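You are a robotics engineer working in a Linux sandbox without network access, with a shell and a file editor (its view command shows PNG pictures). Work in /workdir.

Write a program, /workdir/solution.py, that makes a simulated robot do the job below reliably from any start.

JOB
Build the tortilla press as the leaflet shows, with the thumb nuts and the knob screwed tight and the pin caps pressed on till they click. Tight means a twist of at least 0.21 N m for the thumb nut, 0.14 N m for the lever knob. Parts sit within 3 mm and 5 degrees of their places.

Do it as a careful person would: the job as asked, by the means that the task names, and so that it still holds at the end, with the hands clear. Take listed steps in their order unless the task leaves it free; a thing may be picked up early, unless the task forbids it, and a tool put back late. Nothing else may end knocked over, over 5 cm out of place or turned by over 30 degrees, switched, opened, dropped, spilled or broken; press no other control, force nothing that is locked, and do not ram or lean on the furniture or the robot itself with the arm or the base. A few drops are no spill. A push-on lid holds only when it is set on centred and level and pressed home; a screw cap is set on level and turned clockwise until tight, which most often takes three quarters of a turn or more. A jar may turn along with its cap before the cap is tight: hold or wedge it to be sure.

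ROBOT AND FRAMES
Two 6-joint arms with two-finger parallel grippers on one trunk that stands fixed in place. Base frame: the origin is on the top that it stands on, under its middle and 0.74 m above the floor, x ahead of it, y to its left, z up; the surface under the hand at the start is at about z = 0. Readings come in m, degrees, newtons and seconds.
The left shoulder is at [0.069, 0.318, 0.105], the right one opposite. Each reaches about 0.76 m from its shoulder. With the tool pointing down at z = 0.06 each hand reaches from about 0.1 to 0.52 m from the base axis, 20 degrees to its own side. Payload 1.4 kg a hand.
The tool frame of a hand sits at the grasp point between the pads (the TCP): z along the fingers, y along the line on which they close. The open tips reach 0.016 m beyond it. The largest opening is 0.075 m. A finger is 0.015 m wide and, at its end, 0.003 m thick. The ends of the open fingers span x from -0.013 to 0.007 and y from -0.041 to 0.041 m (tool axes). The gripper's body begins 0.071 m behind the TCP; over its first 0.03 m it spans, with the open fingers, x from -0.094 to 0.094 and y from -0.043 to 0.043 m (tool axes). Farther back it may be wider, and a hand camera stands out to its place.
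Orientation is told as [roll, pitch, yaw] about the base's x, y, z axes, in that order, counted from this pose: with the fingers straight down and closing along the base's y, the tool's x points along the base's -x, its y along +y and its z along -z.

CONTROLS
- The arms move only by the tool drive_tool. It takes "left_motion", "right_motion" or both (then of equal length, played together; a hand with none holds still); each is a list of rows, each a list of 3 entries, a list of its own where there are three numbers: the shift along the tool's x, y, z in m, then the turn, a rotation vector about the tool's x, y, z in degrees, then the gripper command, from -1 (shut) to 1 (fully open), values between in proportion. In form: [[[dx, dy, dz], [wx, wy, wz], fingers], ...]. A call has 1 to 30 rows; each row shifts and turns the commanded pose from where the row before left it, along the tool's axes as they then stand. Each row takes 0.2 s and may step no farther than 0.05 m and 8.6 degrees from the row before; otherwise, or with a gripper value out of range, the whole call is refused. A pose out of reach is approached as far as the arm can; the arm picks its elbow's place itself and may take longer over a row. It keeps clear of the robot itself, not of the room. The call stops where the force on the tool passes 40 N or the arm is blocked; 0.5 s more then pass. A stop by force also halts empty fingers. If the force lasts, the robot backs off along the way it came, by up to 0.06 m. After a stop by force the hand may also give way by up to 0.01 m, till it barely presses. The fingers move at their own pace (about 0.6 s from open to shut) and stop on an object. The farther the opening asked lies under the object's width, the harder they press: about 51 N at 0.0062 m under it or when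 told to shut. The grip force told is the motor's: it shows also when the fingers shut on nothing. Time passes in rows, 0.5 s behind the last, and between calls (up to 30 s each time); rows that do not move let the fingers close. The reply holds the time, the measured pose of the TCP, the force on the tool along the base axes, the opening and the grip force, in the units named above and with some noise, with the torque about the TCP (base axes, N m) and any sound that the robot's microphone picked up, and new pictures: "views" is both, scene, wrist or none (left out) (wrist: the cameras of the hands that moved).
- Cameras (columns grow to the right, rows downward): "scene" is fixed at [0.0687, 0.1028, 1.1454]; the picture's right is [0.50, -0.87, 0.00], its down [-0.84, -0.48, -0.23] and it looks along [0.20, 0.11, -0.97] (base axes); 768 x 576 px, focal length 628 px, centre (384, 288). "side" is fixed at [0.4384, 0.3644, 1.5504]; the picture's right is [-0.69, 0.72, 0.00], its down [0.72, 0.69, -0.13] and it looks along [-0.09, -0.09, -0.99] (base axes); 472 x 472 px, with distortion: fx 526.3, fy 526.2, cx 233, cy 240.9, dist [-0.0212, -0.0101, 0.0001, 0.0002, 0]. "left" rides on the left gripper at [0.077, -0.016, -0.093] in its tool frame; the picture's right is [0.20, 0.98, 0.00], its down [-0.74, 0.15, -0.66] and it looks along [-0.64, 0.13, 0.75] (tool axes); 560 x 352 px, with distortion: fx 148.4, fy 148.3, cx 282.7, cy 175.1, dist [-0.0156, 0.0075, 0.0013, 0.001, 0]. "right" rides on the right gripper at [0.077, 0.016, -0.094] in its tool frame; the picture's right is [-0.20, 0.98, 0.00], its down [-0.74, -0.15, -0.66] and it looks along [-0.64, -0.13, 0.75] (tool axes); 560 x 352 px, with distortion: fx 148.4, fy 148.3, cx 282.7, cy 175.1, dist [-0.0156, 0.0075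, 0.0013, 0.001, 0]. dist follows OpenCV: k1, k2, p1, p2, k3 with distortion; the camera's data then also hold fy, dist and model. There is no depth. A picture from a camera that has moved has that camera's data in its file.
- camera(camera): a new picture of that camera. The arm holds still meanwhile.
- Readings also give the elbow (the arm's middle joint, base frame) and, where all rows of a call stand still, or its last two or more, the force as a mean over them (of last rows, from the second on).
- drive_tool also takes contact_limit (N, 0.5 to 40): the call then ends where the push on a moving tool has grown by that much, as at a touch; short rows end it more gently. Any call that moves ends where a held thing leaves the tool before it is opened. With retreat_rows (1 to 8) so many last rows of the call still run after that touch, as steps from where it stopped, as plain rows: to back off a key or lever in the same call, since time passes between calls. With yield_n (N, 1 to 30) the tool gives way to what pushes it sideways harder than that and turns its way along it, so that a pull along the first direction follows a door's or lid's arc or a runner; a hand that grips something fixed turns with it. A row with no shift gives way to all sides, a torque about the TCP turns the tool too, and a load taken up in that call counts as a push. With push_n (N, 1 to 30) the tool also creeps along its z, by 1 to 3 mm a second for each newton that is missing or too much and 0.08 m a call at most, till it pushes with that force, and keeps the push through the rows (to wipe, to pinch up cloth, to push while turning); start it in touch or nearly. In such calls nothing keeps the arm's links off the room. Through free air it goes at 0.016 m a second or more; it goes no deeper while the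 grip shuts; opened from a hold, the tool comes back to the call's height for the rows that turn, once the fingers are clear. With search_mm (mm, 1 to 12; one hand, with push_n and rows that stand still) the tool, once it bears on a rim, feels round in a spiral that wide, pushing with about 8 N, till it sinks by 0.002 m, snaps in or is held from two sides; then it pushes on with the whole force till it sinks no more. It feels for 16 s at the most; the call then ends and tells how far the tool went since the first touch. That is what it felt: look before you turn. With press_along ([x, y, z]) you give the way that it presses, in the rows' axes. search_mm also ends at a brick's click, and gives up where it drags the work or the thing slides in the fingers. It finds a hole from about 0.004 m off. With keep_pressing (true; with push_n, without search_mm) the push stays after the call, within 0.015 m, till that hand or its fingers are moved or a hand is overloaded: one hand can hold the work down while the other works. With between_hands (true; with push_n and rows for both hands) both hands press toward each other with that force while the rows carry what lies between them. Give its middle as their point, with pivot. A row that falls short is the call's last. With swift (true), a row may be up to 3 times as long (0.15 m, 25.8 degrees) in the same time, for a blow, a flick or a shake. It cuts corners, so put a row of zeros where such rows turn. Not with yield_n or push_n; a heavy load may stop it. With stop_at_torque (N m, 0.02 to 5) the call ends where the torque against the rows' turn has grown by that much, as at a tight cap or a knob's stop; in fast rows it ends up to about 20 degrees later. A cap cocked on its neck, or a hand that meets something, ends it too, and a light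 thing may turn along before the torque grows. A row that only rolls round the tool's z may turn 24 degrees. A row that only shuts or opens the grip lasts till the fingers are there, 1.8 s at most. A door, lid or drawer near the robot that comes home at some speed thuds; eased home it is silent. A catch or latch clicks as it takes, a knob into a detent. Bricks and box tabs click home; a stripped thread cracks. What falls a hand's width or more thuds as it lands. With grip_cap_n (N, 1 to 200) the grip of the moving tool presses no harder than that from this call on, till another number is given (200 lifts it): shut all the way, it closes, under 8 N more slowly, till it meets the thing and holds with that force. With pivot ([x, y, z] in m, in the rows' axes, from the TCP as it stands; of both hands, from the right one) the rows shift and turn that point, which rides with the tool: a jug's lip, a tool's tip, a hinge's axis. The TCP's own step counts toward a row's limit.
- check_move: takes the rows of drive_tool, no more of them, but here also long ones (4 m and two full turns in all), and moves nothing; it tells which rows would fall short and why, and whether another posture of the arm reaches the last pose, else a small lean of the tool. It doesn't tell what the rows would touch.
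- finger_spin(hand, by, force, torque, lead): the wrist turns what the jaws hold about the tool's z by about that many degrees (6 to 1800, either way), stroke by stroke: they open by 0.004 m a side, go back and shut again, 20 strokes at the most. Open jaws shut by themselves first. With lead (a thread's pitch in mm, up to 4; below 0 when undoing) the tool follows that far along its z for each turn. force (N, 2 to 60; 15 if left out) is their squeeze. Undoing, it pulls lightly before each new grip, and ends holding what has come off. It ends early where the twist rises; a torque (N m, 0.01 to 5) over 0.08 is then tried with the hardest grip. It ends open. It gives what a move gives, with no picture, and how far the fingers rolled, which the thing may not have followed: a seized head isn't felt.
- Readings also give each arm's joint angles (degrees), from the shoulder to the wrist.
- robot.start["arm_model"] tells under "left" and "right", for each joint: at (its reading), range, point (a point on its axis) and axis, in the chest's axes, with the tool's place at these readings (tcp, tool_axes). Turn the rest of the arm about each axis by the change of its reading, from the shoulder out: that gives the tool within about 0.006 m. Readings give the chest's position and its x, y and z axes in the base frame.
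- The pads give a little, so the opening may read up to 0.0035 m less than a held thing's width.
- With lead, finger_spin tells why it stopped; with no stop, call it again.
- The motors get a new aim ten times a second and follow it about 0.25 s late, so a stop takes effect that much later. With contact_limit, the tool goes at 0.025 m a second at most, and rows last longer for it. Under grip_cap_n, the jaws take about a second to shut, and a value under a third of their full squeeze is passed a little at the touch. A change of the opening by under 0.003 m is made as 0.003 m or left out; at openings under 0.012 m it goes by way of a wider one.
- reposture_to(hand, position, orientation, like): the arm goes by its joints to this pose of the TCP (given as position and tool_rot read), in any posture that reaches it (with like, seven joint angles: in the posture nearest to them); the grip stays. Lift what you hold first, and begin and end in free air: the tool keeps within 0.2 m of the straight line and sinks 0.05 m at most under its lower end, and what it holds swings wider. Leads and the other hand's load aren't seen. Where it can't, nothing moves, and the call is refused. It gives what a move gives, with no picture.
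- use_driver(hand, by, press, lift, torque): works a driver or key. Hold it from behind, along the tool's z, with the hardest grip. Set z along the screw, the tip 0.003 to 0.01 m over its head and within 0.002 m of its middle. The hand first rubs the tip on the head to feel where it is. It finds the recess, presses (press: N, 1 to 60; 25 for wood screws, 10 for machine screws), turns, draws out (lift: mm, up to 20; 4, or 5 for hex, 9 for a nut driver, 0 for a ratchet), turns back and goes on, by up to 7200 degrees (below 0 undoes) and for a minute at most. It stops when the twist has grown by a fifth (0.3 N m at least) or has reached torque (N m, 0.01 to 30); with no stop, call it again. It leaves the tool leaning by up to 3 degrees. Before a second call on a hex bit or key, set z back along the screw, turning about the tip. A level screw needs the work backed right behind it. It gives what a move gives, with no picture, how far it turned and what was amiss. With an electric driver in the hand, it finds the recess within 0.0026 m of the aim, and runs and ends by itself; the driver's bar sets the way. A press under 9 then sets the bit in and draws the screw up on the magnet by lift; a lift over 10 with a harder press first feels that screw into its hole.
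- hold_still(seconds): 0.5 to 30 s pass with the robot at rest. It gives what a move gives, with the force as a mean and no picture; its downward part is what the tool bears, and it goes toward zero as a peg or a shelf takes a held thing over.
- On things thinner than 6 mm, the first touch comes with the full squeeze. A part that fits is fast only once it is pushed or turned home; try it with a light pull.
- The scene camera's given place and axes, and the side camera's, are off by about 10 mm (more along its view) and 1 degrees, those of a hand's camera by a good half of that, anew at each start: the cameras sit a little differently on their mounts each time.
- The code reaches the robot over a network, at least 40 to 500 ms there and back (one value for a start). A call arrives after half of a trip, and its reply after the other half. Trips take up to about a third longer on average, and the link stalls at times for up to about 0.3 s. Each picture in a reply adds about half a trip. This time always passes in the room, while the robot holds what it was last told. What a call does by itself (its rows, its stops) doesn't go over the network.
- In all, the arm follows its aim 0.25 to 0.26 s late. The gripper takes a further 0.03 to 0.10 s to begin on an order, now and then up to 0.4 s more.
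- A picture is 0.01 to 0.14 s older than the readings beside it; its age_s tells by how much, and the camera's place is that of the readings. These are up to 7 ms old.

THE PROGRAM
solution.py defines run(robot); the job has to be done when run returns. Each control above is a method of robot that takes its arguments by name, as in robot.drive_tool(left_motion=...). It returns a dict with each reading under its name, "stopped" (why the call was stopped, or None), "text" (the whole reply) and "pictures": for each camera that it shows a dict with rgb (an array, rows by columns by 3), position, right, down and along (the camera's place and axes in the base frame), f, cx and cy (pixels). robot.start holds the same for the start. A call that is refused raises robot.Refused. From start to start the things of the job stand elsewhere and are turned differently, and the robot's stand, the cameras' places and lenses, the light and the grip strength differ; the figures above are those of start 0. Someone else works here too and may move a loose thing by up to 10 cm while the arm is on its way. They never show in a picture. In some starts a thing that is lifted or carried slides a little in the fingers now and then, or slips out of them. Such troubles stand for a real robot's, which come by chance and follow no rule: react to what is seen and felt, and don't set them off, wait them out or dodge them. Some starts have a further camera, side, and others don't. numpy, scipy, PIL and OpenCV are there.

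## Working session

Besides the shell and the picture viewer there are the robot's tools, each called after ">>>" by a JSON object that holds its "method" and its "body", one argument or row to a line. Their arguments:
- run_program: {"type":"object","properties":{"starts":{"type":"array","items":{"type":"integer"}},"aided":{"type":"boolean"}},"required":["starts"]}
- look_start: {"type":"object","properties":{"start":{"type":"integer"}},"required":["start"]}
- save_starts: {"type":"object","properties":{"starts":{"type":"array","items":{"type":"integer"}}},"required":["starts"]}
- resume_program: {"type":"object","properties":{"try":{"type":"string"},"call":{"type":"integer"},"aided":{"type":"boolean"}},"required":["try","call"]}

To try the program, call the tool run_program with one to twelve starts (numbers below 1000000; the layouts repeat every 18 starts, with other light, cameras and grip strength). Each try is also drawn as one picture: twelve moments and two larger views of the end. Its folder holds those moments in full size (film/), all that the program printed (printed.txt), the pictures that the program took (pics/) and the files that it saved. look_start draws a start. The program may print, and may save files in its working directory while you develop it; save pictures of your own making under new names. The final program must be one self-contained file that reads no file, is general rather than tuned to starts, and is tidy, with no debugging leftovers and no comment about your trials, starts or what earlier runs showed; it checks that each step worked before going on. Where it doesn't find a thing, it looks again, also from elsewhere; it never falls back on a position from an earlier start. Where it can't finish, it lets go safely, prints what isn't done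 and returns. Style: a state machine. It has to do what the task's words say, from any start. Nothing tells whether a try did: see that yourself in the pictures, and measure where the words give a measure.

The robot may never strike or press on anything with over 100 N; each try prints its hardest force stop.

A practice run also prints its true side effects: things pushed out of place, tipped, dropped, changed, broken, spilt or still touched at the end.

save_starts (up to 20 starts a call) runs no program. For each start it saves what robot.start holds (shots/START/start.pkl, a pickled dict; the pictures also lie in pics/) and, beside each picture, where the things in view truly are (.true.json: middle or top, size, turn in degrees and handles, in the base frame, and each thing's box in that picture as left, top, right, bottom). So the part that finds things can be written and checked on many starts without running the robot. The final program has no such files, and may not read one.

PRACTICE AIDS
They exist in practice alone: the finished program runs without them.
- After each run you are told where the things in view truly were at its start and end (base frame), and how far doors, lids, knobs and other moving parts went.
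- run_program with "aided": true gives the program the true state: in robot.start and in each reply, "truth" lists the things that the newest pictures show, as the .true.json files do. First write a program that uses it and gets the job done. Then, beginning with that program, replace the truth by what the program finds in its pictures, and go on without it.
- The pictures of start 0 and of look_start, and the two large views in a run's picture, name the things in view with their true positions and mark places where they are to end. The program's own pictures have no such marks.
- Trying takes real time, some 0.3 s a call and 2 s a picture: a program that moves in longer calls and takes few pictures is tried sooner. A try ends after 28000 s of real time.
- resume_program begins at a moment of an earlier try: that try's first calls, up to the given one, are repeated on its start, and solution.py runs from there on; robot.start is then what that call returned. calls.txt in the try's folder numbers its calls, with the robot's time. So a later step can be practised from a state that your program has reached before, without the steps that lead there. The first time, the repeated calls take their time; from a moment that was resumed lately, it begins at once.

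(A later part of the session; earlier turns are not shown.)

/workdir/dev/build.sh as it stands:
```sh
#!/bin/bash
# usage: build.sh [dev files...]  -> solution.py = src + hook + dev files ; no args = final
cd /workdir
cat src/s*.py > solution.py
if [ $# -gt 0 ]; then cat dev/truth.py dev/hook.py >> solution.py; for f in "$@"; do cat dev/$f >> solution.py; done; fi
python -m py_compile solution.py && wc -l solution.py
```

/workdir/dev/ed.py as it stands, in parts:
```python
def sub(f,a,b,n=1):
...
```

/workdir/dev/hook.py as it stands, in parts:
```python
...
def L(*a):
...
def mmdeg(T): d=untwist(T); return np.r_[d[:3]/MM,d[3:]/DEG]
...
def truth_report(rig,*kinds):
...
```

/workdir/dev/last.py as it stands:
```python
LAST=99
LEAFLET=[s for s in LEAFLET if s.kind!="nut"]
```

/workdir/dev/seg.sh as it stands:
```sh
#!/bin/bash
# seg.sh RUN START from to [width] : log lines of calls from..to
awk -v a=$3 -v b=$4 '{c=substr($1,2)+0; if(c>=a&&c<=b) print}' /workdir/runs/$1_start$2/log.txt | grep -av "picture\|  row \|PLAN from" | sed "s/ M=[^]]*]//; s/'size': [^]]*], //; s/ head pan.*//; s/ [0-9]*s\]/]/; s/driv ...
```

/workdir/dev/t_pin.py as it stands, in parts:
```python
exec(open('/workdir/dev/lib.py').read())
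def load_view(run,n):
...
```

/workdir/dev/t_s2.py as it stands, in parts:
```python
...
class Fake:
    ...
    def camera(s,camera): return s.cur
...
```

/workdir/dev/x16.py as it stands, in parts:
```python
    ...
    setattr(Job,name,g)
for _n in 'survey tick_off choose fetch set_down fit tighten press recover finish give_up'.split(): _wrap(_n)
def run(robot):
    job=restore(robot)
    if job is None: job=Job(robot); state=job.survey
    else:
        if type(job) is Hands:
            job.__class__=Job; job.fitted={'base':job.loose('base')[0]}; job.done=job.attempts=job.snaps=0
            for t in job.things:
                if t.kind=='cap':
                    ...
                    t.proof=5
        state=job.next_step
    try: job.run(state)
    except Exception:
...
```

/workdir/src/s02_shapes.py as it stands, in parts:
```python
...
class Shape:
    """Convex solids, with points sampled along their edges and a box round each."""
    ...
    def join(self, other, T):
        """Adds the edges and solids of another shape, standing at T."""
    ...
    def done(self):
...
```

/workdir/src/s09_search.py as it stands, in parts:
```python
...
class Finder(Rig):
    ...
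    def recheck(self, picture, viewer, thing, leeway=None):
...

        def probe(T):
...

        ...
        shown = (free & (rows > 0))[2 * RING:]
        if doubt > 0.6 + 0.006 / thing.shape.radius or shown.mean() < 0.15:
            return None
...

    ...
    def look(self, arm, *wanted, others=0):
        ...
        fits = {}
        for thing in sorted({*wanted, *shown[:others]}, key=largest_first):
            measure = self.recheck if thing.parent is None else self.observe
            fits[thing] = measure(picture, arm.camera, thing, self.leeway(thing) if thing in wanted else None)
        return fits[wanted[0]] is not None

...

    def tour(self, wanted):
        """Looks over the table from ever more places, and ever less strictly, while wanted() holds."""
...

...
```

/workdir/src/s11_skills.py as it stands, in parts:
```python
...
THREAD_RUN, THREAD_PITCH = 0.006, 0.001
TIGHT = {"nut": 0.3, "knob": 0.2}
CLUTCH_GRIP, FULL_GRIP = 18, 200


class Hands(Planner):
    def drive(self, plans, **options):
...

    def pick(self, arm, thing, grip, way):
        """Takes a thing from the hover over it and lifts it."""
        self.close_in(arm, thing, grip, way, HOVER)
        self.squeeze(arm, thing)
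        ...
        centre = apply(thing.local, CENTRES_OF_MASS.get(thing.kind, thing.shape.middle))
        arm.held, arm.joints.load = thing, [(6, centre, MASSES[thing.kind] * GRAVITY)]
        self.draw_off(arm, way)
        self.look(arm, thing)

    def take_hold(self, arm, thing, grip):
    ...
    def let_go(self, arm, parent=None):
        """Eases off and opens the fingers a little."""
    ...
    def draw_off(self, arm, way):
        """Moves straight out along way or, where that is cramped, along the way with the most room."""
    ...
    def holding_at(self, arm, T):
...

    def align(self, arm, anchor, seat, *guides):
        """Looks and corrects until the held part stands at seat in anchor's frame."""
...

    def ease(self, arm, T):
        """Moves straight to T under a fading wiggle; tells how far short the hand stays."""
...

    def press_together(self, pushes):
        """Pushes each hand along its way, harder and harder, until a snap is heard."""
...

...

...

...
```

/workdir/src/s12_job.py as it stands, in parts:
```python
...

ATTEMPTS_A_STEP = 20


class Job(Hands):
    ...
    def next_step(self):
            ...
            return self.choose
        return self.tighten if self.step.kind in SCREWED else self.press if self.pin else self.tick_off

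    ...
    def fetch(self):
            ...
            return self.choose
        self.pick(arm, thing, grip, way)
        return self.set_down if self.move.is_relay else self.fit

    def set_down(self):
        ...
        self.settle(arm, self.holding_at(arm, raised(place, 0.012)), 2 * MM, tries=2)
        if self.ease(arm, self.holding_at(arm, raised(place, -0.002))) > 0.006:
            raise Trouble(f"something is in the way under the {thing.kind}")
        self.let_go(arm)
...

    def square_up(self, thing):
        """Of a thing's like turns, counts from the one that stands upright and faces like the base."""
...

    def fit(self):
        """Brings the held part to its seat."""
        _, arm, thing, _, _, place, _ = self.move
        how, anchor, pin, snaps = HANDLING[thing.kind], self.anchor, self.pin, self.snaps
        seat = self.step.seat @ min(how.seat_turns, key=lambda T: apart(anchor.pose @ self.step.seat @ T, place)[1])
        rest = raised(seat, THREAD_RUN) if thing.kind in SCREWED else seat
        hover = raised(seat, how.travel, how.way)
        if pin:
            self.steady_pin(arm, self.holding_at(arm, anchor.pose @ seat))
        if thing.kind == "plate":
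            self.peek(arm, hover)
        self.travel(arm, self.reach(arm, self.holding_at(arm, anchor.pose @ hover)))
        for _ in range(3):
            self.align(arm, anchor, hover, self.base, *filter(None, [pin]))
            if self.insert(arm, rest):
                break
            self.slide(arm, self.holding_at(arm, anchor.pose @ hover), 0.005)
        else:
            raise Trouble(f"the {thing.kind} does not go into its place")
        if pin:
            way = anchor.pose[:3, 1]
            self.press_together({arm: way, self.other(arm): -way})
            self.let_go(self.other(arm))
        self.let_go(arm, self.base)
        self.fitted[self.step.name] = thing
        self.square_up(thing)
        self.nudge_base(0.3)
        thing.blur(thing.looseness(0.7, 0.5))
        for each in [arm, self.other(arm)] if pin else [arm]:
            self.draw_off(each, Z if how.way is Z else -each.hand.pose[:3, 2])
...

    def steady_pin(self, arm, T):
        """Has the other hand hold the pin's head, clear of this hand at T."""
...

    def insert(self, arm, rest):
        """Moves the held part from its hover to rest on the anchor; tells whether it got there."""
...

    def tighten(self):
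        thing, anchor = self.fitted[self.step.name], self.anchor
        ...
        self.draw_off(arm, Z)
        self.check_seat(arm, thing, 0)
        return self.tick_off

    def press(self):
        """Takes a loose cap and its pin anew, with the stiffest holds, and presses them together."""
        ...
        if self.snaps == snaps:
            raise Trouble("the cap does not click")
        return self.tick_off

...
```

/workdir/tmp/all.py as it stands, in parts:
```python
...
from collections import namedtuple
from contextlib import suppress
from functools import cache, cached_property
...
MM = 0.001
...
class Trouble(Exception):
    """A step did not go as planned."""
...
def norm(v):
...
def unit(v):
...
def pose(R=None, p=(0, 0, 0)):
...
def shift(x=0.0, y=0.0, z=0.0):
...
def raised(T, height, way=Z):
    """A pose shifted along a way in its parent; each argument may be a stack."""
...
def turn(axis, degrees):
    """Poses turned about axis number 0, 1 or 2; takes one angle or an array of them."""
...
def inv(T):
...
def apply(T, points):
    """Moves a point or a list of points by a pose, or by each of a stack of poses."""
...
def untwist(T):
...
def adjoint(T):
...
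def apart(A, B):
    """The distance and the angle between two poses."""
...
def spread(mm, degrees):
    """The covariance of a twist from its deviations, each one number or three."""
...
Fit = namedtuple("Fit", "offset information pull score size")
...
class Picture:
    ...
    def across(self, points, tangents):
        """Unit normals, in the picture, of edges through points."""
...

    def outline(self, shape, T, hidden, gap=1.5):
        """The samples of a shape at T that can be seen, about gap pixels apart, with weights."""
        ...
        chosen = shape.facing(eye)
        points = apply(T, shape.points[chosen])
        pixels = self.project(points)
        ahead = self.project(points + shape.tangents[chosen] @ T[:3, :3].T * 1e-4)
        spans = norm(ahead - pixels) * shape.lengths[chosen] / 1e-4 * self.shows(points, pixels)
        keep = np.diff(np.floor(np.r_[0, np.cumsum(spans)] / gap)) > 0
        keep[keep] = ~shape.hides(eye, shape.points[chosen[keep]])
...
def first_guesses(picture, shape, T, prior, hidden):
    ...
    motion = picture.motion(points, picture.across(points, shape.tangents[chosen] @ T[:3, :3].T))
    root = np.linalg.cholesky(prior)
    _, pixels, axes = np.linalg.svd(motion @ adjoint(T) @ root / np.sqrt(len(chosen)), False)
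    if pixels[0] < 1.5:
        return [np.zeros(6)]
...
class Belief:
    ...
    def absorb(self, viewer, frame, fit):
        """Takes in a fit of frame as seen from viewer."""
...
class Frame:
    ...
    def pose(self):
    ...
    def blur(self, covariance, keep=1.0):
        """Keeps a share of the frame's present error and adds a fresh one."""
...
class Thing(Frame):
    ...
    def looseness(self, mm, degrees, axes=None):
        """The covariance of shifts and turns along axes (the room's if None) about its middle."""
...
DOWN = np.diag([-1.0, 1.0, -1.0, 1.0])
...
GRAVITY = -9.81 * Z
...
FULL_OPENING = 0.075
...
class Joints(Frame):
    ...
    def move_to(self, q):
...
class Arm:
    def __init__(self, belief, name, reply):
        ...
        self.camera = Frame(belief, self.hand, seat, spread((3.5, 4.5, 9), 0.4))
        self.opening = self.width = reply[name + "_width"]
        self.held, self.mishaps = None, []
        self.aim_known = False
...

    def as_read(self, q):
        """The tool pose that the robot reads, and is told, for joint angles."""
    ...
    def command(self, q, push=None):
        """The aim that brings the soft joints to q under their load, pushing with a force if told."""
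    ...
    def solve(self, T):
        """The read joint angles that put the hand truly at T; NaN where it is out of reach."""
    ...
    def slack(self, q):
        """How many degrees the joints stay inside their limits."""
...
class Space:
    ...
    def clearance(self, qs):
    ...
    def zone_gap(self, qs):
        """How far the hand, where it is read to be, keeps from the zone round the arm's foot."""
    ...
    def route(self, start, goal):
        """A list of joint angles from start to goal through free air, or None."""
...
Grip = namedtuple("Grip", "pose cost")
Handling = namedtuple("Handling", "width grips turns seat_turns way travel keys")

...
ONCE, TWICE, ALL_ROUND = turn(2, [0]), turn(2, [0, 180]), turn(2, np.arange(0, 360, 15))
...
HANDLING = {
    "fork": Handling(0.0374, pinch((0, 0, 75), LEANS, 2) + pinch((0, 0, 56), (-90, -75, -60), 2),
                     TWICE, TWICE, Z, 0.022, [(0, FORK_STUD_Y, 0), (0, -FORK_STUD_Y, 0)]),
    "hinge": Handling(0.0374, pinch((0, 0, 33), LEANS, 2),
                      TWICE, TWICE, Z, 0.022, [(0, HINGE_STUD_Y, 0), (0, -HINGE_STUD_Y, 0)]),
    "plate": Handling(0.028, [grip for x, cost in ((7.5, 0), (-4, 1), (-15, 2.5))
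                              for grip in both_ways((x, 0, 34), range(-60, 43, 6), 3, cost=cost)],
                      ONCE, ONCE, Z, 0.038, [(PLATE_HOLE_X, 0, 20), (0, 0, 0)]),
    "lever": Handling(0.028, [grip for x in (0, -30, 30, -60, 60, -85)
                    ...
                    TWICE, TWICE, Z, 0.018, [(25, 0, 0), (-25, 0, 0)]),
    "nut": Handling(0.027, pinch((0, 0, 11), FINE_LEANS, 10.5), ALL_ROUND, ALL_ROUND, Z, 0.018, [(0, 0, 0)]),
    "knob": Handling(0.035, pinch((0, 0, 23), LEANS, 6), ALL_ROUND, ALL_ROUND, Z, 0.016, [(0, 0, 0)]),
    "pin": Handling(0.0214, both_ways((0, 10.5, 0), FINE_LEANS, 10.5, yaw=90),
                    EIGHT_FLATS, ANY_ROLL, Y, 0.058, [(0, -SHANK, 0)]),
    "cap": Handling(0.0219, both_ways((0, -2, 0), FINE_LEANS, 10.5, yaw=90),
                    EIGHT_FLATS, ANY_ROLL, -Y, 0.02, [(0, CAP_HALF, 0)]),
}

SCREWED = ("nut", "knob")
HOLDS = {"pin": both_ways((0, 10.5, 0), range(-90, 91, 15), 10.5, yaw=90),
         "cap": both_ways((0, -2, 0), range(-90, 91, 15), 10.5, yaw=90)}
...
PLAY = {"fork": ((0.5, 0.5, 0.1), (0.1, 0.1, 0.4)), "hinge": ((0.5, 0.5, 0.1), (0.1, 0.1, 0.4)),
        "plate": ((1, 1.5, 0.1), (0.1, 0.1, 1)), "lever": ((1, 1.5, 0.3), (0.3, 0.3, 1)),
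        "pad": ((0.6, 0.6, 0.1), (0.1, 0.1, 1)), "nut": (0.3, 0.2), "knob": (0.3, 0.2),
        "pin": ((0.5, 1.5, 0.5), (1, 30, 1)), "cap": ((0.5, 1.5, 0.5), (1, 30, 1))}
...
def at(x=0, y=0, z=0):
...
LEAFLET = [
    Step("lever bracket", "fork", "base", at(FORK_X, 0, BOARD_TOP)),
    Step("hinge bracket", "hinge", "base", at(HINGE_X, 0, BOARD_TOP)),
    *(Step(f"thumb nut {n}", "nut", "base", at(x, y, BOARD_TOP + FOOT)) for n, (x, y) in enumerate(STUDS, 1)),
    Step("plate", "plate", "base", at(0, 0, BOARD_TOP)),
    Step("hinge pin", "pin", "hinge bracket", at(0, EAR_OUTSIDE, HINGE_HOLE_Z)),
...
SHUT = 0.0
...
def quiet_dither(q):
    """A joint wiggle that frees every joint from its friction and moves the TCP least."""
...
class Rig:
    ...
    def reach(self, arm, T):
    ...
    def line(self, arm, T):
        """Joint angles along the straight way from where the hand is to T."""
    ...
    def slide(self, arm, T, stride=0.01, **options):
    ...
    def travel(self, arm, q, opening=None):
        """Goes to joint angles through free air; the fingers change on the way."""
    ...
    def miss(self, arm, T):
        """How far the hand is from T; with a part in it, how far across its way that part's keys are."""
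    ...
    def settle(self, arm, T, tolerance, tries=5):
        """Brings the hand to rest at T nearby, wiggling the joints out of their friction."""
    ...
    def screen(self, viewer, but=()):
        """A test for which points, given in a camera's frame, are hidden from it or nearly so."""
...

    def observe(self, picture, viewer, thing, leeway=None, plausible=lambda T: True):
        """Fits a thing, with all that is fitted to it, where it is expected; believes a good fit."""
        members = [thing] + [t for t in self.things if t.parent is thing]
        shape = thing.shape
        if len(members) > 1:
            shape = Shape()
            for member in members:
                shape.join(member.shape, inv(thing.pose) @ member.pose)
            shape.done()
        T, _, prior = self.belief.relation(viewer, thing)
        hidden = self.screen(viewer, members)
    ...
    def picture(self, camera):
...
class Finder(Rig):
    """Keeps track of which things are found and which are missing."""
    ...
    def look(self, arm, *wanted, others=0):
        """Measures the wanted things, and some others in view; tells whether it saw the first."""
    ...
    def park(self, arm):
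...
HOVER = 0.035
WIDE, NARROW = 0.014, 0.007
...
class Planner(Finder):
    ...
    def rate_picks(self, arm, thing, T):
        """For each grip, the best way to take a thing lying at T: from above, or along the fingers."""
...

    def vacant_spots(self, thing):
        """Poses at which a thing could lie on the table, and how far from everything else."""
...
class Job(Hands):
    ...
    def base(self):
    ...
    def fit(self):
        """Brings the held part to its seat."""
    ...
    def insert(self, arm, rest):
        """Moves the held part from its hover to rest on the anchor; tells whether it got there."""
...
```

```bash
cd /workdir; cat dev/ed.py; cat > tmp/e1.py <<'EOF'
import sys; sys.path.insert(0,'/workdir/dev')
from ed import sub
sub('s01','from contextlib import suppress','from contextlib import contextmanager, suppress')
sub('s03','''    def outline(self, shape, T, hidden, gap=1.5):''','''    def sensitivity(self, shape, T, chosen):
        """How far some samples of a shape at T move across their edges for a twist of the shape."""
        points = apply(T, shape.points[chosen])
        return self.motion(points, self.across(points, shape.tangents[chosen] @ T[:3, :3].T)) @ adjoint(T)

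    def outline(self, shape, T, hidden, gap=1.5):''')
sub('s03','''    points = apply(T, shape.points[chosen])
    motion = picture.motion(points, picture.across(points, shape.tangents[chosen] @ T[:3, :3].T))
    root = np.linalg.cholesky(prior)
    _, pixels, axes = np.linalg.svd(motion @ adjoint(T) @ root / np.sqrt(len(chosen)), False)
''','''    root = np.linalg.cholesky(prior)
    _, pixels, axes = np.linalg.svd(picture.sensitivity(shape, T, chosen) @ root / np.sqrt(len(chosen)), False)
''')
sub('s05','''        self.opening = self.width = reply[name + "_width"]
''','''        self.lens = Picture(reply["pictures"][name])
        self.opening = self.width = reply[name + "_width"]
''')
sub('s05','''    def as_read(self, q):''','''    @contextmanager
    def supposing(self, q):
        """Believes for a while that the arm stands at other joint angles."""
        joints = self.joints
        before = joints.q, joints.play, joints.local
        joints.move_to(q)
        yield
        joints.q, joints.play, joints.local = before

    def as_read(self, q):''')
sub('s08','''    def observe(self, picture, viewer, thing, leeway=None, plausible=lambda T: True):
        """Fits a thing, with all that is fitted to it, where it is expected; believes a good fit."""
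        members = [thing] + [t for t in self.things if t.parent is thing]
        shape = thing.shape
        if len(members) > 1:
            shape = Shape()
            for member in members:
                shape.join(member.shape, inv(thing.pose) @ member.pose)
            shape.done()
''','''    def assembly(self, thing):
        """A thing with all that is fitted to it, and their shape as one."""
        members = [thing] + [t for t in self.things if t.parent is thing]
        if len(members) == 1:
            return members, thing.shape
        shape = Shape()
        for member in members:
            shape.join(member.shape, inv(thing.pose) @ member.pose)
        return members, shape.done()

    def observe(self, picture, viewer, thing, leeway=None, plausible=lambda T: True):
        """Fits a thing, with all that is fitted to it, where it is expected; believes a good fit."""
        members, shape = self.assembly(thing)
''')
sub('s09','''or shown.mean() < 0.15:''','''or (shown.mean() < 0.15 and thing.kind != "base"):''')
sub('s09','''        for thing in sorted({*wanted, *shown[:others]}, key=largest_first):
''','''        for thing in sorted({*wanted, *shown[:others]}, key=largest_first):
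            if thing is arm.held and thing.kind == "pin":
                continue  # It swings in the fingers along this camera's line of sight.
''')
sub('s09','''return fits[wanted[0]] is not None''','''return fits.get(wanted[0]) is not None''')
sub('s09','''    def tour(self, wanted):''','''    def watch(self, arm, thing, base, postures=()):
        """Brings a hand's camera to where it best tells how a part stands to the base.

        It keeps clear of the other arm, also in further postures. Tells whether it found a place.
        """
        how, other, count = HANDLING[thing.kind], self.other(arm), 8000
        keys, random = np.array(how.keys) * MM, np.random.default_rng(int(self.reply["t"]))
        point = apply(thing.pose, keys[0])
        yaw, lean, tilt, far = random.uniform((0, -70, -30, 0.07), (360, 30, 30, 0.24), (count, 4)).T
        poses = turn(2, yaw) @ turn(1, lean) @ turn(0, tilt) @ DOWN
        sights = unit(np.c_[random.uniform((-0.9, -0.7), (0.9, 0.1), (count, 2)), np.ones(count)]) * far[:, None]
        poses[:, :3, 3] = point - (poses[:, :3, :3] @ apply(arm.camera.local, sights)[..., None])[..., 0]
        qs = arm.solve(poses)
        qs = qs[arm.slack(qs) > 4][:400]
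        space, balls = self.space(arm, FULL_OPENING), [other.balls(q, FULL_OPENING / 2) for q in (other.q, *postures)]
        space.other = tuple(map(np.concatenate, zip(*balls)))
        qs = qs[np.minimum(space.clearance(qs), space.zone_gap(qs)) > 0.025][:60]
        priors = {thing: thing.looseness(3, 3), base: base.looseness(3, 1)}
        assemblies = {thing: ([thing], thing.shape), base: self.assembly(base)}

        def vagueness(q):
            total = 0.0
            with arm.supposing(q):
                for each, (members, shape) in assemblies.items():
                    T = inv(arm.camera.pose) @ each.pose
                    chosen = arm.lens.outline(shape, T, self.screen(arm.camera, members), gap=4)[0]
                    motion = arm.lens.sensitivity(shape, T, chosen)
                    after = np.linalg.inv(np.linalg.inv(priors[each]) + motion.T @ motion / (1 + len(chosen) / 100))
                    for key in keys:
                        A = adjoint(inv(thing.pose @ shift(*key)) @ each.pose)[:3]
                        total += np.trace(A @ after @ A.T)
            return total

        for q in sorted(qs, key=vagueness)[:3]:
            if self.space(arm, FULL_OPENING).route(arm.q, q) is not None:
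                self.travel(arm, q, FULL_OPENING)
                return True
        return False

    def tour(self, wanted):''')
EOF
python3 tmp/e1.py; grep -n "def join" -A14 src/s02_shapes.py; grep -n "def largest_first" -A4 src/s09_search.py; sed -n '/^class Finder/,/def recheck/p' src/s09_search.py
```

```text
def sub(f,a,b,n=1):
    f='/workdir/src/'+[x for x in __import__('os').listdir('/workdir/src') if x.startswith(f)][0] if not f.startswith('/') else f
    s=open(f).read(); assert s.count(a)>=1,(f,a); assert n==0 or s.count(a)==1,('many',f,a); open(f,'w').write(s.replace(a,b))
88:    def join(self, other, T):
89-        """Adds the edges and solids of another shape, standing at T."""
90-        R = T[:3, :3].T
91-        self.samples.append(np.c_[apply(T, other.points), other.tangents @ R, other.faces_a @ R,
92-                                  other.faces_b @ R, other.kinds, other.lengths, other.fillets])
93-        self.solids += [(normals @ R, offsets + normals @ R @ T[:3, 3], apply(T, middle), radius)
94-                        for normals, offsets, middle, radius in other.solids]
95-        return self
96-
97-    def done(self):
98-        table = np.vstack(self.samples)
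99-        self.points, self.tangents, self.faces_a, self.faces_b = np.split(table[:, :12], 4, 1)
100-        self.kinds, self.lengths, self.fillets = table[:, 12:].T
101-        self.low, self.high = self.points.min(0), self.points.max(0)
102-        self.middle = (self.low + self.high) / 2
76:def largest_first(thing):
77-    return thing.kind == "leaflet", -thing.shape.radius
78-
79-
80-def stands(spots):
class Finder(Rig):
    """Keeps track of which things are found and which are missing."""

    def __init__(self, robot):
        super().__init__(robot)
        self.missing = [Thing(self.belief, kind) for kind, guise in GUISES.items() for _ in range(guise.count)]
        self.fixed_cameras = {name: Frame(self.belief, None, Picture(data).stated_pose, spread((10, 10, 15), 1))
                              for name, data in robot.start["pictures"].items() if name not in SIDES}

    def forget(self, thing):
        self.things.remove(thing)
        self.missing.append(thing)

    def doubt(self, viewer, thing):
        """How far, across the line of sight, a thing may lie from where a camera expects it."""
        T, _, covariance = self.belief.relation(viewer, thing)
        sight = unit(inv(T)[:3, 3] - thing.shape.middle)
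        A = (np.eye(3) - np.outer(sight, sight)) @ adjoint(pose(None, -thing.shape.middle))[:3]
        return np.sqrt(np.trace(A @ covariance @ A.T))

    def recheck(self, picture, viewer, thing, leeway=None):
```

```bash
cd /workdir; cat > tmp/e2.py <<'EOF'
import sys,re; sys.path.insert(0,'/workdir/dev')
from ed import sub
for a,b in (('TWICE, TWICE, Z, 0.022, [(0, FORK','TWICE, TWICE, Z, 0.021, [(0, FORK'),('TWICE, TWICE, Z, 0.022, [(0, HINGE','TWICE, TWICE, Z, 0.021, [(0, HINGE'),
            ('Z, 0.038,','Z, 0.037,'),('ALL_ROUND, Z, 0.018,','ALL_ROUND, Z, 0.017,'),('ALL_ROUND, Z, 0.016,','ALL_ROUND, Z, 0.017,'),('Y, 0.058,','Y, 0.059,'),('-Y, 0.02,','-Y, 0.0215,')): sub('s07',a,b)
sub('s07','''Handling = namedtuple("Handling", "width''','''# A part goes in against its way, from travel off, which is CLEARANCE before it could touch.
# turns leave its shape as it is, seat_turns its fit; keys are the points that have to meet (mm).
CLEARANCE = 0.006
Handling = namedtuple("Handling", "width''')
sub('s07','''SCREWED = ("nut", "knob")
''','''SCREWED, SWIVELLING, WATCHED = ("nut", "knob"), ("plate", "lever"), ("plate", "lever", "pin")
''')
s=open('/workdir/src/s11_skills.py').read()
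a=s.index('    def align('); b=s.index('    def press_together(')
s=s[:a]+'''    def align(self, arm, viewers, anchor, seat, *guides):
        """Looks and corrects until the held part stands at seat in anchor's frame."""
        for _ in range(4):
            for viewer in viewers:
                self.look(viewer, arm.held, anchor, *guides)
            T = self.holding_at(arm, anchor.pose @ seat)
            if self.miss(arm, T) < 0.7 * MM:
                return
            self.settle(arm, T, 0.7 * MM, tries=3)

    def wiggle_to(self, arm, poses, push=None):
        """Goes over to a pose near by, or one for each row, under a fading wiggle; may add a force."""
        qs = self.reach(arm, np.broadcast_to(poses, (len(WIGGLE), 4, 4)))
        shares = np.minimum(np.arange(1, len(WIGGLE) + 1) / 6, 1)[:, None]
        aims = arm.aim + (arm.command(qs, push) - arm.aim) * shares + np.outer(WIGGLE, quiet_dither(qs[0]))
        return self.drive({arm: [(aim, arm.opening) for aim in aims]})

    def short_of(self, arm, T, way):
        """How far the held part's keys have yet to go along way until the hand is at T."""
        keys = apply(arm.held.local, np.array(HANDLING[arm.held.kind].keys) * MM)
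        return ((apply(T, keys) - apply(arm.hand.pose, keys)) @ way).max()

    def work_in(self, arm, T, way, rim):
        """Works the held part along way until the hand is at T; tells how far short it stays.

        Stuck on the rim, which lies that far before T, it feels round in a spiral; past it, it pushes.
        """
        across = np.linalg.svd(way[None])[2][1:]
        force, half_turns, short = 0.0, 0, self.short_of(arm, T, way)
        while short > 1 * MM and force <= HARDEST_PUSH and half_turns <= 8:
            angles = np.pi * (half_turns + force + np.linspace(0.1, 1, len(WIGGLE)))
            radius = max(half_turns * 1.25, min(force, 2)) * MM
            goal = raised(T, min(LEAD - short, 0.002), way)
            if self.wiggle_to(arm, raised(goal, radius, np.c_[np.cos(angles), np.sin(angles)] @ across), force * way):
                break
            before, short = short, self.short_of(arm, T, way)
            L('WORK',round(short/MM,1),'force',force,'half',half_turns)
            if before - short > 0.003:
                force, half_turns = max(force - (before - short > 0.008), 0), 0
            elif short < 0.0025:
                break
            elif short > rim - max(0.0025, rim / 7):
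                half_turns += 1
            else:
                force, half_turns = force + 1.5, 0
        return short

'''+s[b:]
s=s.replace('''CLUTCH_GRIP, FULL_GRIP = 18, 200
''','''CLUTCH_GRIP, FULL_GRIP = 18, 200
WIGGLE = (0.4, -0.4, 0.4, -0.4, 0.4, -0.4, 0.35, -0.25, 0.12, 0)
LEAD, HARDEST_PUSH = 0.012, 6
''')
s=s.replace('''    def pick(self, arm, thing, grip, way):
        """Takes a thing from the hover over it and lifts it."""
''','''    def grasp(self, arm, thing, grip, way):
        """Takes a thing into the hand, from the hover over it."""
''').replace('''MASSES[thing.kind] * GRAVITY)]
        self.draw_off(arm, way)
        self.look(arm, thing)
''','''MASSES[thing.kind] * GRAVITY)]
''')
open('/workdir/src/s11_skills.py','w').write(s)
sub('s12','''        self.pick(arm, thing, grip, way)
''','''        self.grasp(arm, thing, grip, way)
        self.draw_off(arm, way)
        self.look(arm, thing)
''')
sub('s12','''        if self.ease(arm, self.holding_at(arm, raised(place, -0.002))) > 0.006:
''','''        self.wiggle_to(arm, self.holding_at(arm, raised(place, -0.002)))
        if self.short_of(arm, self.holding_at(arm, place), -Z) > 0.005:
''')
s=open('/workdir/src/s12_job.py').read()
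a=s.index('    def fit(self):'); b=s.index('    def steady_pin(')
s=s[:a]+'''    def fit(self):
        """Brings the held part to its seat."""
        _, arm, thing, _, _, place, _ = self.move
        how, anchor, pin, snaps = HANDLING[thing.kind], self.anchor, self.pin, self.snaps
        seat = self.step.seat @ min(how.seat_turns, key=lambda T: apart(anchor.pose @ self.step.seat @ T, place)[1])
        if pin:
            self.steady_pin(arm, self.holding_at(arm, anchor.pose @ seat))
        self.travel(arm, self.reach(arm, self.holding_at(arm, anchor.pose @ raised(seat, how.travel, how.way))))
        viewers = self.insert(arm, anchor, seat, how.travel)
        if pin:
            way = anchor.pose[:3, 1]
            self.press_together({arm: way, self.other(arm): -way})
            self.let_go(self.other(arm))
        self.fitted[self.step.name] = thing
        self.leave(arm, thing)
        if pin:
            self.draw_off(self.other(arm), -self.other(arm).hand.pose[:3, 2])
        self.check_seat(viewers, self.step, THREAD_RUN if thing.kind in SCREWED else 0)
        return self.review if pin and self.snaps > snaps else self.next_step

    def leave(self, arm, thing):
        """Lets go of a part that is now on the press."""
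        self.let_go(arm, self.base)
        self.square_up(thing)
        self.nudge_base(0.3)
        thing.blur(thing.looseness(0.7, 0.5))
        self.draw_off(arm, Z if HANDLING[thing.kind].way is Z else -arm.hand.pose[:3, 2])

'''+s[b:]
a=s.index('    def insert(self'); b=s.index('    def tighten(')
s=s[:a]+'''    def insert(self, arm, anchor, seat, travel):
        """Moves the held part from that far off to its seat on anchor; tells which hands looked on."""
        thing, how, other = arm.held, HANDLING[arm.held.kind], self.other(arm)
        thread = THREAD_RUN if thing.kind in SCREWED else 0
        hover, rest = raised(seat, travel, how.way), raised(seat, thread)
        guides, viewers = [self.base], [arm]
        if thing.kind == "cap":
            guides, viewers = [self.base, self.pin], [other, arm]
        for attempt in range(3):
            if thing.kind in WATCHED or (attempt and thing.kind != "cap"):
                if self.watch(other, thing, self.base, self.line(arm, self.holding_at(arm, anchor.pose @ rest))):
                    viewers = [other, arm]
            self.nudge_base(1)
            self.align(arm, viewers, anchor, hover, *guides)
            short = self.work_in(arm, self.holding_at(arm, anchor.pose @ rest), -anchor.pose[:3, :3] @ how.way,
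                                 travel - CLEARANCE - thread)
            for viewer in viewers:
                self.look(viewer, thing, self.base)
            L('SHORT',short/MM,'OFF',self.seat_error(thing,anchor.pose@rest)/MM,mmdeg(inv(anchor.pose@rest)@thing.pose)); truth_report(self,thing.kind)
            if max(short, self.seat_error(thing, anchor.pose @ rest)) < 0.0035:
                return viewers
            self.slide(arm, self.holding_at(arm, anchor.pose @ hover), 0.005)
        raise Trouble(f"the {thing.kind} does not go into its place")

    def seat_error(self, thing, T):
        keys = np.array(HANDLING[thing.kind].keys) * MM
        return norm(apply(thing.pose, keys) - apply(T, keys)).max()

    def nudge_base(self, mm):
        self.base.blur(self.base.looseness((mm, mm, 0.01), (0.01, 0.01, mm / 3)))

    def check_seat(self, viewers, step, height=0.0):
        """Looks whether a part that was let go sits that high over its seat; if so, believes its fit."""
        thing, anchor, seat = self.fitted[step.name], self.fitted[step.anchor], raised(step.seat, height)
        seen = [self.look(viewer, thing, self.base) for viewer in viewers]
        L('LEFT',any(seen),self.seat_error(thing,anchor.pose@seat)/MM,mmdeg(inv(anchor.pose@seat)@thing.pose)); truth_report(self,thing.kind,'base')
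        if self.seat_error(thing, anchor.pose @ seat) > 0.004 and thing.kind not in SWIVELLING:
            raise Trouble(f"the {thing.kind} is not in its place")
        offset = min((untwist(inv(thing.pose) @ anchor.pose @ seat @ T) for T in HANDLING[thing.kind].seat_turns), key=norm)
        information = np.linalg.inv(spread(*PLAY[thing.kind]))
        self.belief.absorb(anchor, thing, Fit(offset, information, information @ offset, 1, 1))

    def review(self):
        """Sets the plate or the lever straight again if the last step has swung it."""
        step = [step for step in LEAFLET if step.kind in SWIVELLING and step.name in self.fitted][-1:]
        if not step or self.step.kind == "pad" or self.attempts > 4:
            return self.tick_off
        step, thing = step[0], self.fitted[step[0].name]
        if thing is not self.fitted[self.step.name]:
            thing.blur(thing.looseness((0.5, 0.7, 0.01), (0.01, 0.01, 1.2), thing.pose @ at(*HANDLING[thing.kind].keys[0])))
            for arm in self.arms:
                self.look(arm, thing, self.base)
        L('REVIEW',thing.kind,self.seat_error(thing,self.base.pose@step.seat)/MM,mmdeg(inv(self.base.pose@step.seat)@thing.pose)); truth_report(self,thing.kind,'base')
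        if self.seat_error(thing, self.base.pose @ step.seat) < STRAIGHT:
            return self.tick_off
        self.attempts += 1
        move = min((self.plan_regrip(arm, thing) for arm in self.arms), key=lambda move: move.cost)
        if move.cost > 100:
            return self.tick_off
        _, arm, _, grip, way, *_ = move
        self.park(self.other(arm))
        self.travel(arm, self.reach(arm, raised(thing.pose @ grip, HOVER, way)), HANDLING[thing.kind].width + WIDE)
        self.look(arm, thing, self.base)
        self.grasp(arm, thing, grip, way)
        self.wiggle_to(arm, raised(arm.hand.pose, 0.003))
        viewers = self.insert(arm, self.base, step.seat, 0.003)
        self.leave(arm, thing)
        self.check_seat(viewers, step)
        return self.review

'''+s[b:]
s=s.replace("self.check_seat(arm, thing, 0)\n        return self.tick_off","self.check_seat([arm], self.step)\n        return self.review")
s=s.replace('''            raise Trouble("the cap does not click")
        return self.tick_off''','''            raise Trouble("the cap does not click")
        return self.review''')
s=s.replace("self.press if self.pin else self.tick_off","self.press if self.pin else self.review")
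s=s.replace("ATTEMPTS_A_STEP = 20\n","ATTEMPTS_A_STEP = 20\nSTRAIGHT = 0.002\n")
open('/workdir/src/s12_job.py','w').write(s)
sub('s10','''    def vacant_spots(self''','''    def plan_regrip(self, arm, thing):
        """The best grip on a part where it sits."""
        picks = self.rate_picks(arm, thing, thing.pose)
        return self.join(arm, thing, picks, picks)

    def vacant_spots(self''')
EOF
python3 tmp/e2.py
```

```text
(no output)
```

```bash
cd /workdir; cat > tmp/e3.py <<'EOF'
import sys,re; sys.path.insert(0,'/workdir/dev')
from ed import sub
sub('s12','''if not step or self.step.kind == "pad" or self.attempts > 4:''','''if not step or self.step.kind == "pin" or self.attempts > 4:''')
sub('s12','''        for arm in self.arms:
            if arm.held is None and arm.opening == SHUT:
                self.let_go(arm)
''','''        for arm in self.arms:
            if arm.opening == SHUT and arm.held in (None, *self.fitted.values()):
                self.let_go(arm, self.base)
''')
sub('/workdir/dev/x16.py','tighten press recover','tighten press review recover')
sub('/workdir/dev/x16.py','''        state=job.next_step
''','''        for a in job.arms:
            if not hasattr(a,'lens'): a.lens=job.picture(a.name)
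        state=job.next_step
''')
sub('/workdir/dev/x16.py','''def run(robot):''','''_watch=Finder.watch
def watch(self,arm,*a):
    t0=time.process_time(); r=_watch(self,arm,*a); L('WATCH',arm.name,r,(inv(self.base.pose)@arm.camera.pose)[:3,3]/MM,f'{time.process_time()-t0:.1f}s'); return r
Finder.watch=watch
def run(robot):''')
EOF
python3 tmp/e3.py; echo 'LAST=4
LEAFLET=[s for s in LEAFLET if s.kind!="nut"]' > dev/last.py; dev/build.sh last.py x16.py; grep -a CHECKP runs/033_start13/log.txt runs/033_start4/log.txt | cut -c1-90
```

```text
2706 solution.py
runs/033_start13/log.txt:[36 84s] CHECKPOINT survey done=0
runs/033_start13/log.txt:[56 121s] CHECKPOINT tick_off done=1
runs/033_start13/log.txt:[91 204s] CHECKPOINT tick_off done=2
runs/033_start13/log.txt:[160 356s] CHECKPOINT tick_off done=3
runs/033_start13/log.txt:[191 419s] CHECKPOINT tick_off done=4
runs/033_start13/log.txt:[232 509s] CHECKPOINT tick_off done=5
runs/033_start13/log.txt:[260 574s] CHECKPOINT tick_off done=6
runs/033_start13/log.txt:[292 646s] CHECKPOINT tick_off done=7
runs/033_start13/log.txt:[318 703s] CHECKPOINT tick_off done=8
runs/033_start13/log.txt:[357 786s] CHECKPOINT tick_off done=9
runs/033_start13/log.txt:[401 885s] CHECKPOINT fit done=9
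runs/033_start13/log.txt:[448 1030s] CHECKPOINT tick_off done=10
runs/033_start4/log.txt:[40 97s] CHECKPOINT survey done=0
runs/033_start4/log.txt:[119 271s] CHECKPOINT tick_off done=1
runs/033_start4/log.txt:[163 360s] CHECKPOINT tick_off done=2
runs/033_start4/log.txt:[207 463s] CHECKPOINT tick_off done=3
```

>>> {"method": "resume_program", "body": {
  "try": "033_start13",
  "call": 91,
  "aided": true
}}

```text
start 13: the program ran to its end; ended at 388 s after 87 calls; force stops 0; side effects: none; picture: runs/034_start13/film.png
truly, at the start (base frame, m): press base middle [0.311, 0.042, 0.021], turned -84.0 degrees; hinge bracket middle [0.194, 0.382, 0.025], turned -180.0 degrees; lever bracket middle [0.233, -0.162, 0.046], turned -6.0 degrees; pressing plate middle [0.459, 0.417, 0.031], turned -88.0 degrees; pivot pin middle [0.376, 0.227, 0.011], turned 50.0 degrees; wear pad middle [0.299, -0.251, 0.009], turned 5.0 degrees; press lever middle [0.261, -0.462, 0.017], turned 143.0 degrees; pivot pin middle [0.433, 0.244, 0.011], turned 50.0 degrees; thumb nut middle [0.205, 0.195, 0.008], turned 153.0 degrees; thumb nut middle [0.509, 0.155, 0.008], turned 55.0 degrees; thumb nut middle [0.118, -0.195, 0.008], turned -166.0 degrees; thumb nut middle [0.407, -0.22, 0.008], turned -107.0 degrees; pin cap middle [0.261, -0.109, 0.011], turned -24.0 degrees; pin cap middle [0.374, -0.132, 0.011], turned -42.0 degrees; lever knob middle [0.474, -0.286, 0.017], turned 180.0 degrees; pin rest middle [0.408, 0.225, 0.007], turned -73.0 degrees
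truly, at the end (base frame, m): press base middle [0.311, 0.042, 0.021], turned -84.0 degrees; hinge bracket middle [0.428, 0.053, 0.051], turned 96.0 degrees; lever bracket middle [0.193, 0.029, 0.072], turned -84.0 degrees; pressing plate middle [0.331, 0.044, 0.057], turned -84.0 degrees; pivot pin middle [0.376, 0.227, 0.011], turned 49.0 degrees; wear pad middle [0.299, -0.251, 0.009], turned 5.0 degrees; press lever middle [0.261, -0.462, 0.017], turned 143.0 degrees; pivot pin middle [0.428, 0.055, 0.062], turned -165.0 degrees; thumb nut middle [0.205, 0.195, 0.008], turned 153.0 degrees; thumb nut middle [0.509, 0.155, 0.008], turned 55.0 degrees; thumb nut middle [0.118, -0.195, 0.008], turned -166.0 degrees; thumb nut middle [0.407, -0.22, 0.008], turned -107.0 degrees; pin cap middle [0.261, -0.109, 0.011], turned -24.0 degrees; pin cap middle [0.374, -0.132, 0.011], turned -42.0 degrees; lever knob middle [0.474, -0.286, 0.017], turned 180.0 degrees; pin rest middle [0.408, 0.225, 0.007], turned -73.0 degrees
plate: done
hinge pin: done
```

```bash
cd /workdir; grep -a "WATCH\|WORK\|SHORT\|LEFT\|REVIEW\|MOVED\| NO \|TROUBLE" runs/034_start13/log.txt | sed 's/  */ /g; s/\[ /[/g' | cut -c1-150; ls runs/034_start13 | grep ov | tr '\n' ' '
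```

```text
[105 234s] WATCH right True [49.8 -132.04 184.02] 0.5s
[113 251s] WORK 30.5 force 0.0 half 0
[114 254s] WORK 29.9 force 0.0 half 0
[115 256s] WORK 29.1 force 0.0 half 1
[116 259s] WORK 29.2 force 0.0 half 2
[117 262s] WORK 28.0 force 0.0 half 3
[118 264s] WORK 28.8 force 0.0 half 4
[119 267s] WORK 28.3 force 0.0 half 5
[120 270s] WORK 28.3 force 0.0 half 6
[121 272s] WORK 27.5 force 0.0 half 7
[122 275s] WORK 14.9 force 0.0 half 8
[123 278s] WORK 2.6 force 0 half 0
[124 281s] WORK 3.0 force 0 half 0
[125 283s] WORK 1.0 force 1.5 half 0
[127 283s] see plate MOVED 0.31/690 0.50/687 0.50/689 d [0.9 -0. -0.4 -0.1 -1.4 -0.2] sd [0.17 0.15 0.22 0.1 0.17 0.11] 0.30s
[127 283s] SHORT 1.0143937462981436 OFF 3.85587414884792 [-0.65 0.64 1.42 -0.14 -0.97 0.38]
[129 291s] WATCH right True [32.8 -211.46 67.15] 0.5s
[140 313s] WORK 26.5 force 0.0 half 0
[141 316s] WORK 15.3 force 0 half 0
[142 318s] WORK 4.2 force 0 half 0
[143 321s] WORK 0.1 force 0 half 0
[145 321s] SHORT 0.06041203017132819 OFF 1.0347537432518321 [-0.78 0.03 0.47 -0.11 -0.03 0.17]
[149 326s] LEFT True 1.1354675811553383 [-0.73 0.36 0.18 -0.06 -0.02 0.22]
[149 326s] REVIEW plate 1.1205126592305603 [-0.7 0.37 0.08 -0.04 -0.03 0.22]
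[164 365s] WATCH right True [-42.97 7.22 177.52] 0.9s
[167 370s] WORK 47.4 force 0.0 half 0
[168 372s] WORK 35.4 force 0 half 0
[169 375s] WORK 22.6 force 0 half 0
[170 378s] WORK 9.8 force 0 half 0
[171 380s] WORK -0.3 force 0 half 0
[173 380s] SHORT -0.27193424958410806 OFF 1.633146809569991 [-0.35 0.33 -1.44 0.17 0.38 0.37]
[177 386s] LEFT True 1.8033526141261536 [-1.2 1.02 -1.13 -0.28 15.39 -0.04]
ov0094_768.jpg ov0096_560.jpg ov0098_560.jpg ov0103_560.jpg ov0106_560.jpg ov0107_560.jpg ov0111_560.jpg ov0112_560.jpg ov0126_560.jpg ov0127_560.jpg ov0130_560.jpg ov0131_560.jpg ov0135_560.jpg ov0136_560.jpg ov0138_560.jpg ov0139_560.jpg ov0144_560.jpg ov0145_560.jpg ov0148_560.jpg ov0149_560.jpg ov0151_768.jpg ov0154_560.jpg ov0157_560.jpg ov0165_560.jpg ov0166_560.jpg ov0172_560.jpg ov0173_560.jpg ov0176_560.jpg ov0177_560.jpg 
```

```bash
cd /workdir; dev/seg.sh 034 13 104 126 190 | grep -av "WORK"; python3 -c "
import cv2,numpy as np
a=[cv2.imread(f'runs/034_start13/ov{n:04d}_560.jpg') for n in (111,138)]
cv2.imwrite('tmp/a.png',np.vstack([x[:520] for x in a]))"
```

```text
[104] l n=18 p=[313.75 39.96 101.22] lag=[-1.82 2.65 1.61] dq=[0.18 0.85 1.5 -0.98 1.07 0.13] F=[-6.6, 4.5, -7.5] w=27.8/57.9 
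[105] r n=22 p=[444.8 -68.13 84.55] lag=[-0.83 -2.08 0.93] dq=[-0.06 -0.54 0.65 -0.22 -0.19 -0.09] F=[2.9, 1.1, 0.8] w=74.9/0.0 
[105] WATCH right True [49.8 -132.04 184.02] 0.5s
[106] see base OK 0.32/450 0.32/453 0.32/451 d [1.1 -1.4 0.3 -0. -0. -0.1] sd [0.33 0.3 0.57 0.16 0.17 0.18] 0.29s
[106] see plate OK 0.43/405 0.44/404 0.44/406 d [0.3 -0.3 -0. 0. 0.1 -0.2] sd [0.26 0.29 0.46 0.19 0.22 0.15] 0.18s
[107] see base OK 0.52/221 0.53/223 0.53/225 d [0.4 0.7 -0.1 0.1 -0. -0.2] sd [0.19 0.29 0.33 0.12 0.12 0.12] 0.24s
[107] see plate OK 0.50/691 0.51/692 0.51/693 d [0.1 0.1 0. -0. 0. 0. ] sd [0.13 0.13 0.16 0.08 0.11 0.07] 0.21s
[108] l n=14 p=[313.61 37.53 98.78] lag=[-2.15 1.3 -0.65] dq=[0.04 1.19 1.55 -1.23 0.95 0.08] F=[-0.2, 0.4, -5.8] w=27.8/58.2 
[109] l n=14 p=[316.2 35.61 100.19] lag=[1.04 -0.44 0.82] dq=[0.11 1.41 1. -1.04 0.92 0.2 ] F=[0.1, -0.5, -4.4] w=27.8/58.0 
[110] l n=14 p=[315.6 36.05 99.6 ] lag=[0.21 -0.4 0.2 ] dq=[0.09 1.2 1.28 -1.33 0.87 0.23] F=[3.2, -2.2, -4.4] w=27.8/57.6 
[111] see base OK 0.27/425 0.28/426 0.28/425 d [-0.2 -0.3 0. -0.1 0. 0.1] sd [0.26 0.25 0.45 0.13 0.14 0.12] 0.30s
[111] see plate OK 0.39/403 0.40/403 0.41/401 d [-0.2 0.7 -0.5 -0. 0.1 -0.1] sd [0.24 0.24 0.38 0.16 0.17 0.13] 0.20s
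[112] see base OK 0.48/210 0.49/211 0.49/212 d [0.2 0.2 -0.1 0. -0. 0. ] sd [0.17 0.27 0.3 0.11 0.11 0.1 ] 0.34s
[112] see plate OK 0.47/692 0.47/692 0.47/692 d [0. 0. 0. -0. -0. 0.] sd [0.12 0.12 0.14 0.07 0.1 0.07] 0.24s
[113] l n=10 p=[316.17 35.49 91.43] lag=[1.09 -0.99 3.98] dq=[-0.05 0.57 1.19 -1.39 1.19 -0.04] F=[3.3, -3.2, -0.7] w=27.8/58.2 
[114] l n=10 p=[316.3 35.66 90.26] lag=[1.61 -0.85 9.22] dq=[-0.02 0.16 0.55 -0.7 1.26 0.07] F=[0.3, 0.6, -2.2] w=27.8/58.4 
[115] l n=10 p=[315.83 36.3 89.09] lag=[2.1 -0.74 8.66] dq=[0.02 -0.05 0.95 -1.12 1.32 -0.08] F=[-1.9, 1.4, -3.0] w=27.8/58.3 
[116] l n=10 p=[316.86 34.29 89.87] lag=[1.43 -0.39 10.22] dq=[0.11 0.13 0.42 -0.45 1.07 0.09] F=[0.3, 0.6, -1.0] w=27.8/57.9 
[117] l n=10 p=[316.35 36.49 87.66] lag=[2.68 -3.6 8.02] dq=[-0.13 -0.11 1.15 -1.82 1. 0.12] F=[-1.7, -0.9, -2.0] w=27.8/57.9 
[118] l n=10 p=[318.73 33.41 89.29] lag=[2.91 0.9 10.73] dq=[0.31 0.19 0.2 -0.29 1.24 0.3 ] F=[-1.1, 0.4, -1.7] w=27.8/58.5 
[119] l n=10 p=[317.64 36.6 87.42] lag=[4.54 -5.81 8.17] dq=[-0.24 0.15 0.69 -1.99 1.05 0.12] F=[-2.0, 0.8, -2.6] w=27.8/58.3 
[120] l n=10 p=[320.67 31.42 88.8 ] lag=[4.86 1.33 9.94] dq=[0.59 0.36 0.16 -0.47 1.2 0.17] F=[2.4, -0.2, -1.0] w=27.8/57.8 
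[121] l n=10 p=[316.79 39.79 86.96] lag=[3.56 -5.01 8.18] dq=[-0.24 0.11 0.75 -1.81 0.98 0.31] F=[-3.0, 1.0, -3.2] w=27.8/58.2 
[122] l n=10 p=[319.07 32.6 77.27] lag=[2.05 6.12 -0.77] dq=[0.66 1.6 0.9 -0.35 1.73 -0.26] F=[1.4, -1.0, -5.1] w=27.8/57.7 
[123] l n=10 p=[314.29 35.05 64.96] lag=[-0.4 -0. -0.31] dq=[0.06 1.33 1.19 -1.17 0.91 0.01] F=[1.1, -1.3, -3.9] w=27.8/58.6 
[124] l n=10 p=[313.57 34.99 65.29] lag=[-1.85 -1.3 4.87] dq=[-0.16 0.64 1. -0.71 0.75 -0.1 ] F=[4.6, -4.5, -1.2] w=27.8/57.9 
[125] l n=10 p=[313.87 36.08 63.35] lag=[-4.03 -0.84 6.57] dq=[0.01 0.53 0.91 -0.18 0.09 -0.23] F=[-1.0, 0.6, -3.2] w=27.8/57.7 
[126] see base OK 0.33/482 0.33/478 0.33/472 d [-0.1 0.1 -0.1 -0. 0. 0. ] sd [0.24 0.22 0.4 0.12 0.13 0.11] 0.36s
[126] see plate OK 0.29/350 0.30/350 0.30/348 d [0.9 0.9 0.9 0. -0.2 0.1] sd [0.28 0.28 0.47 0.18 0.19 0.15] 0.17s
```

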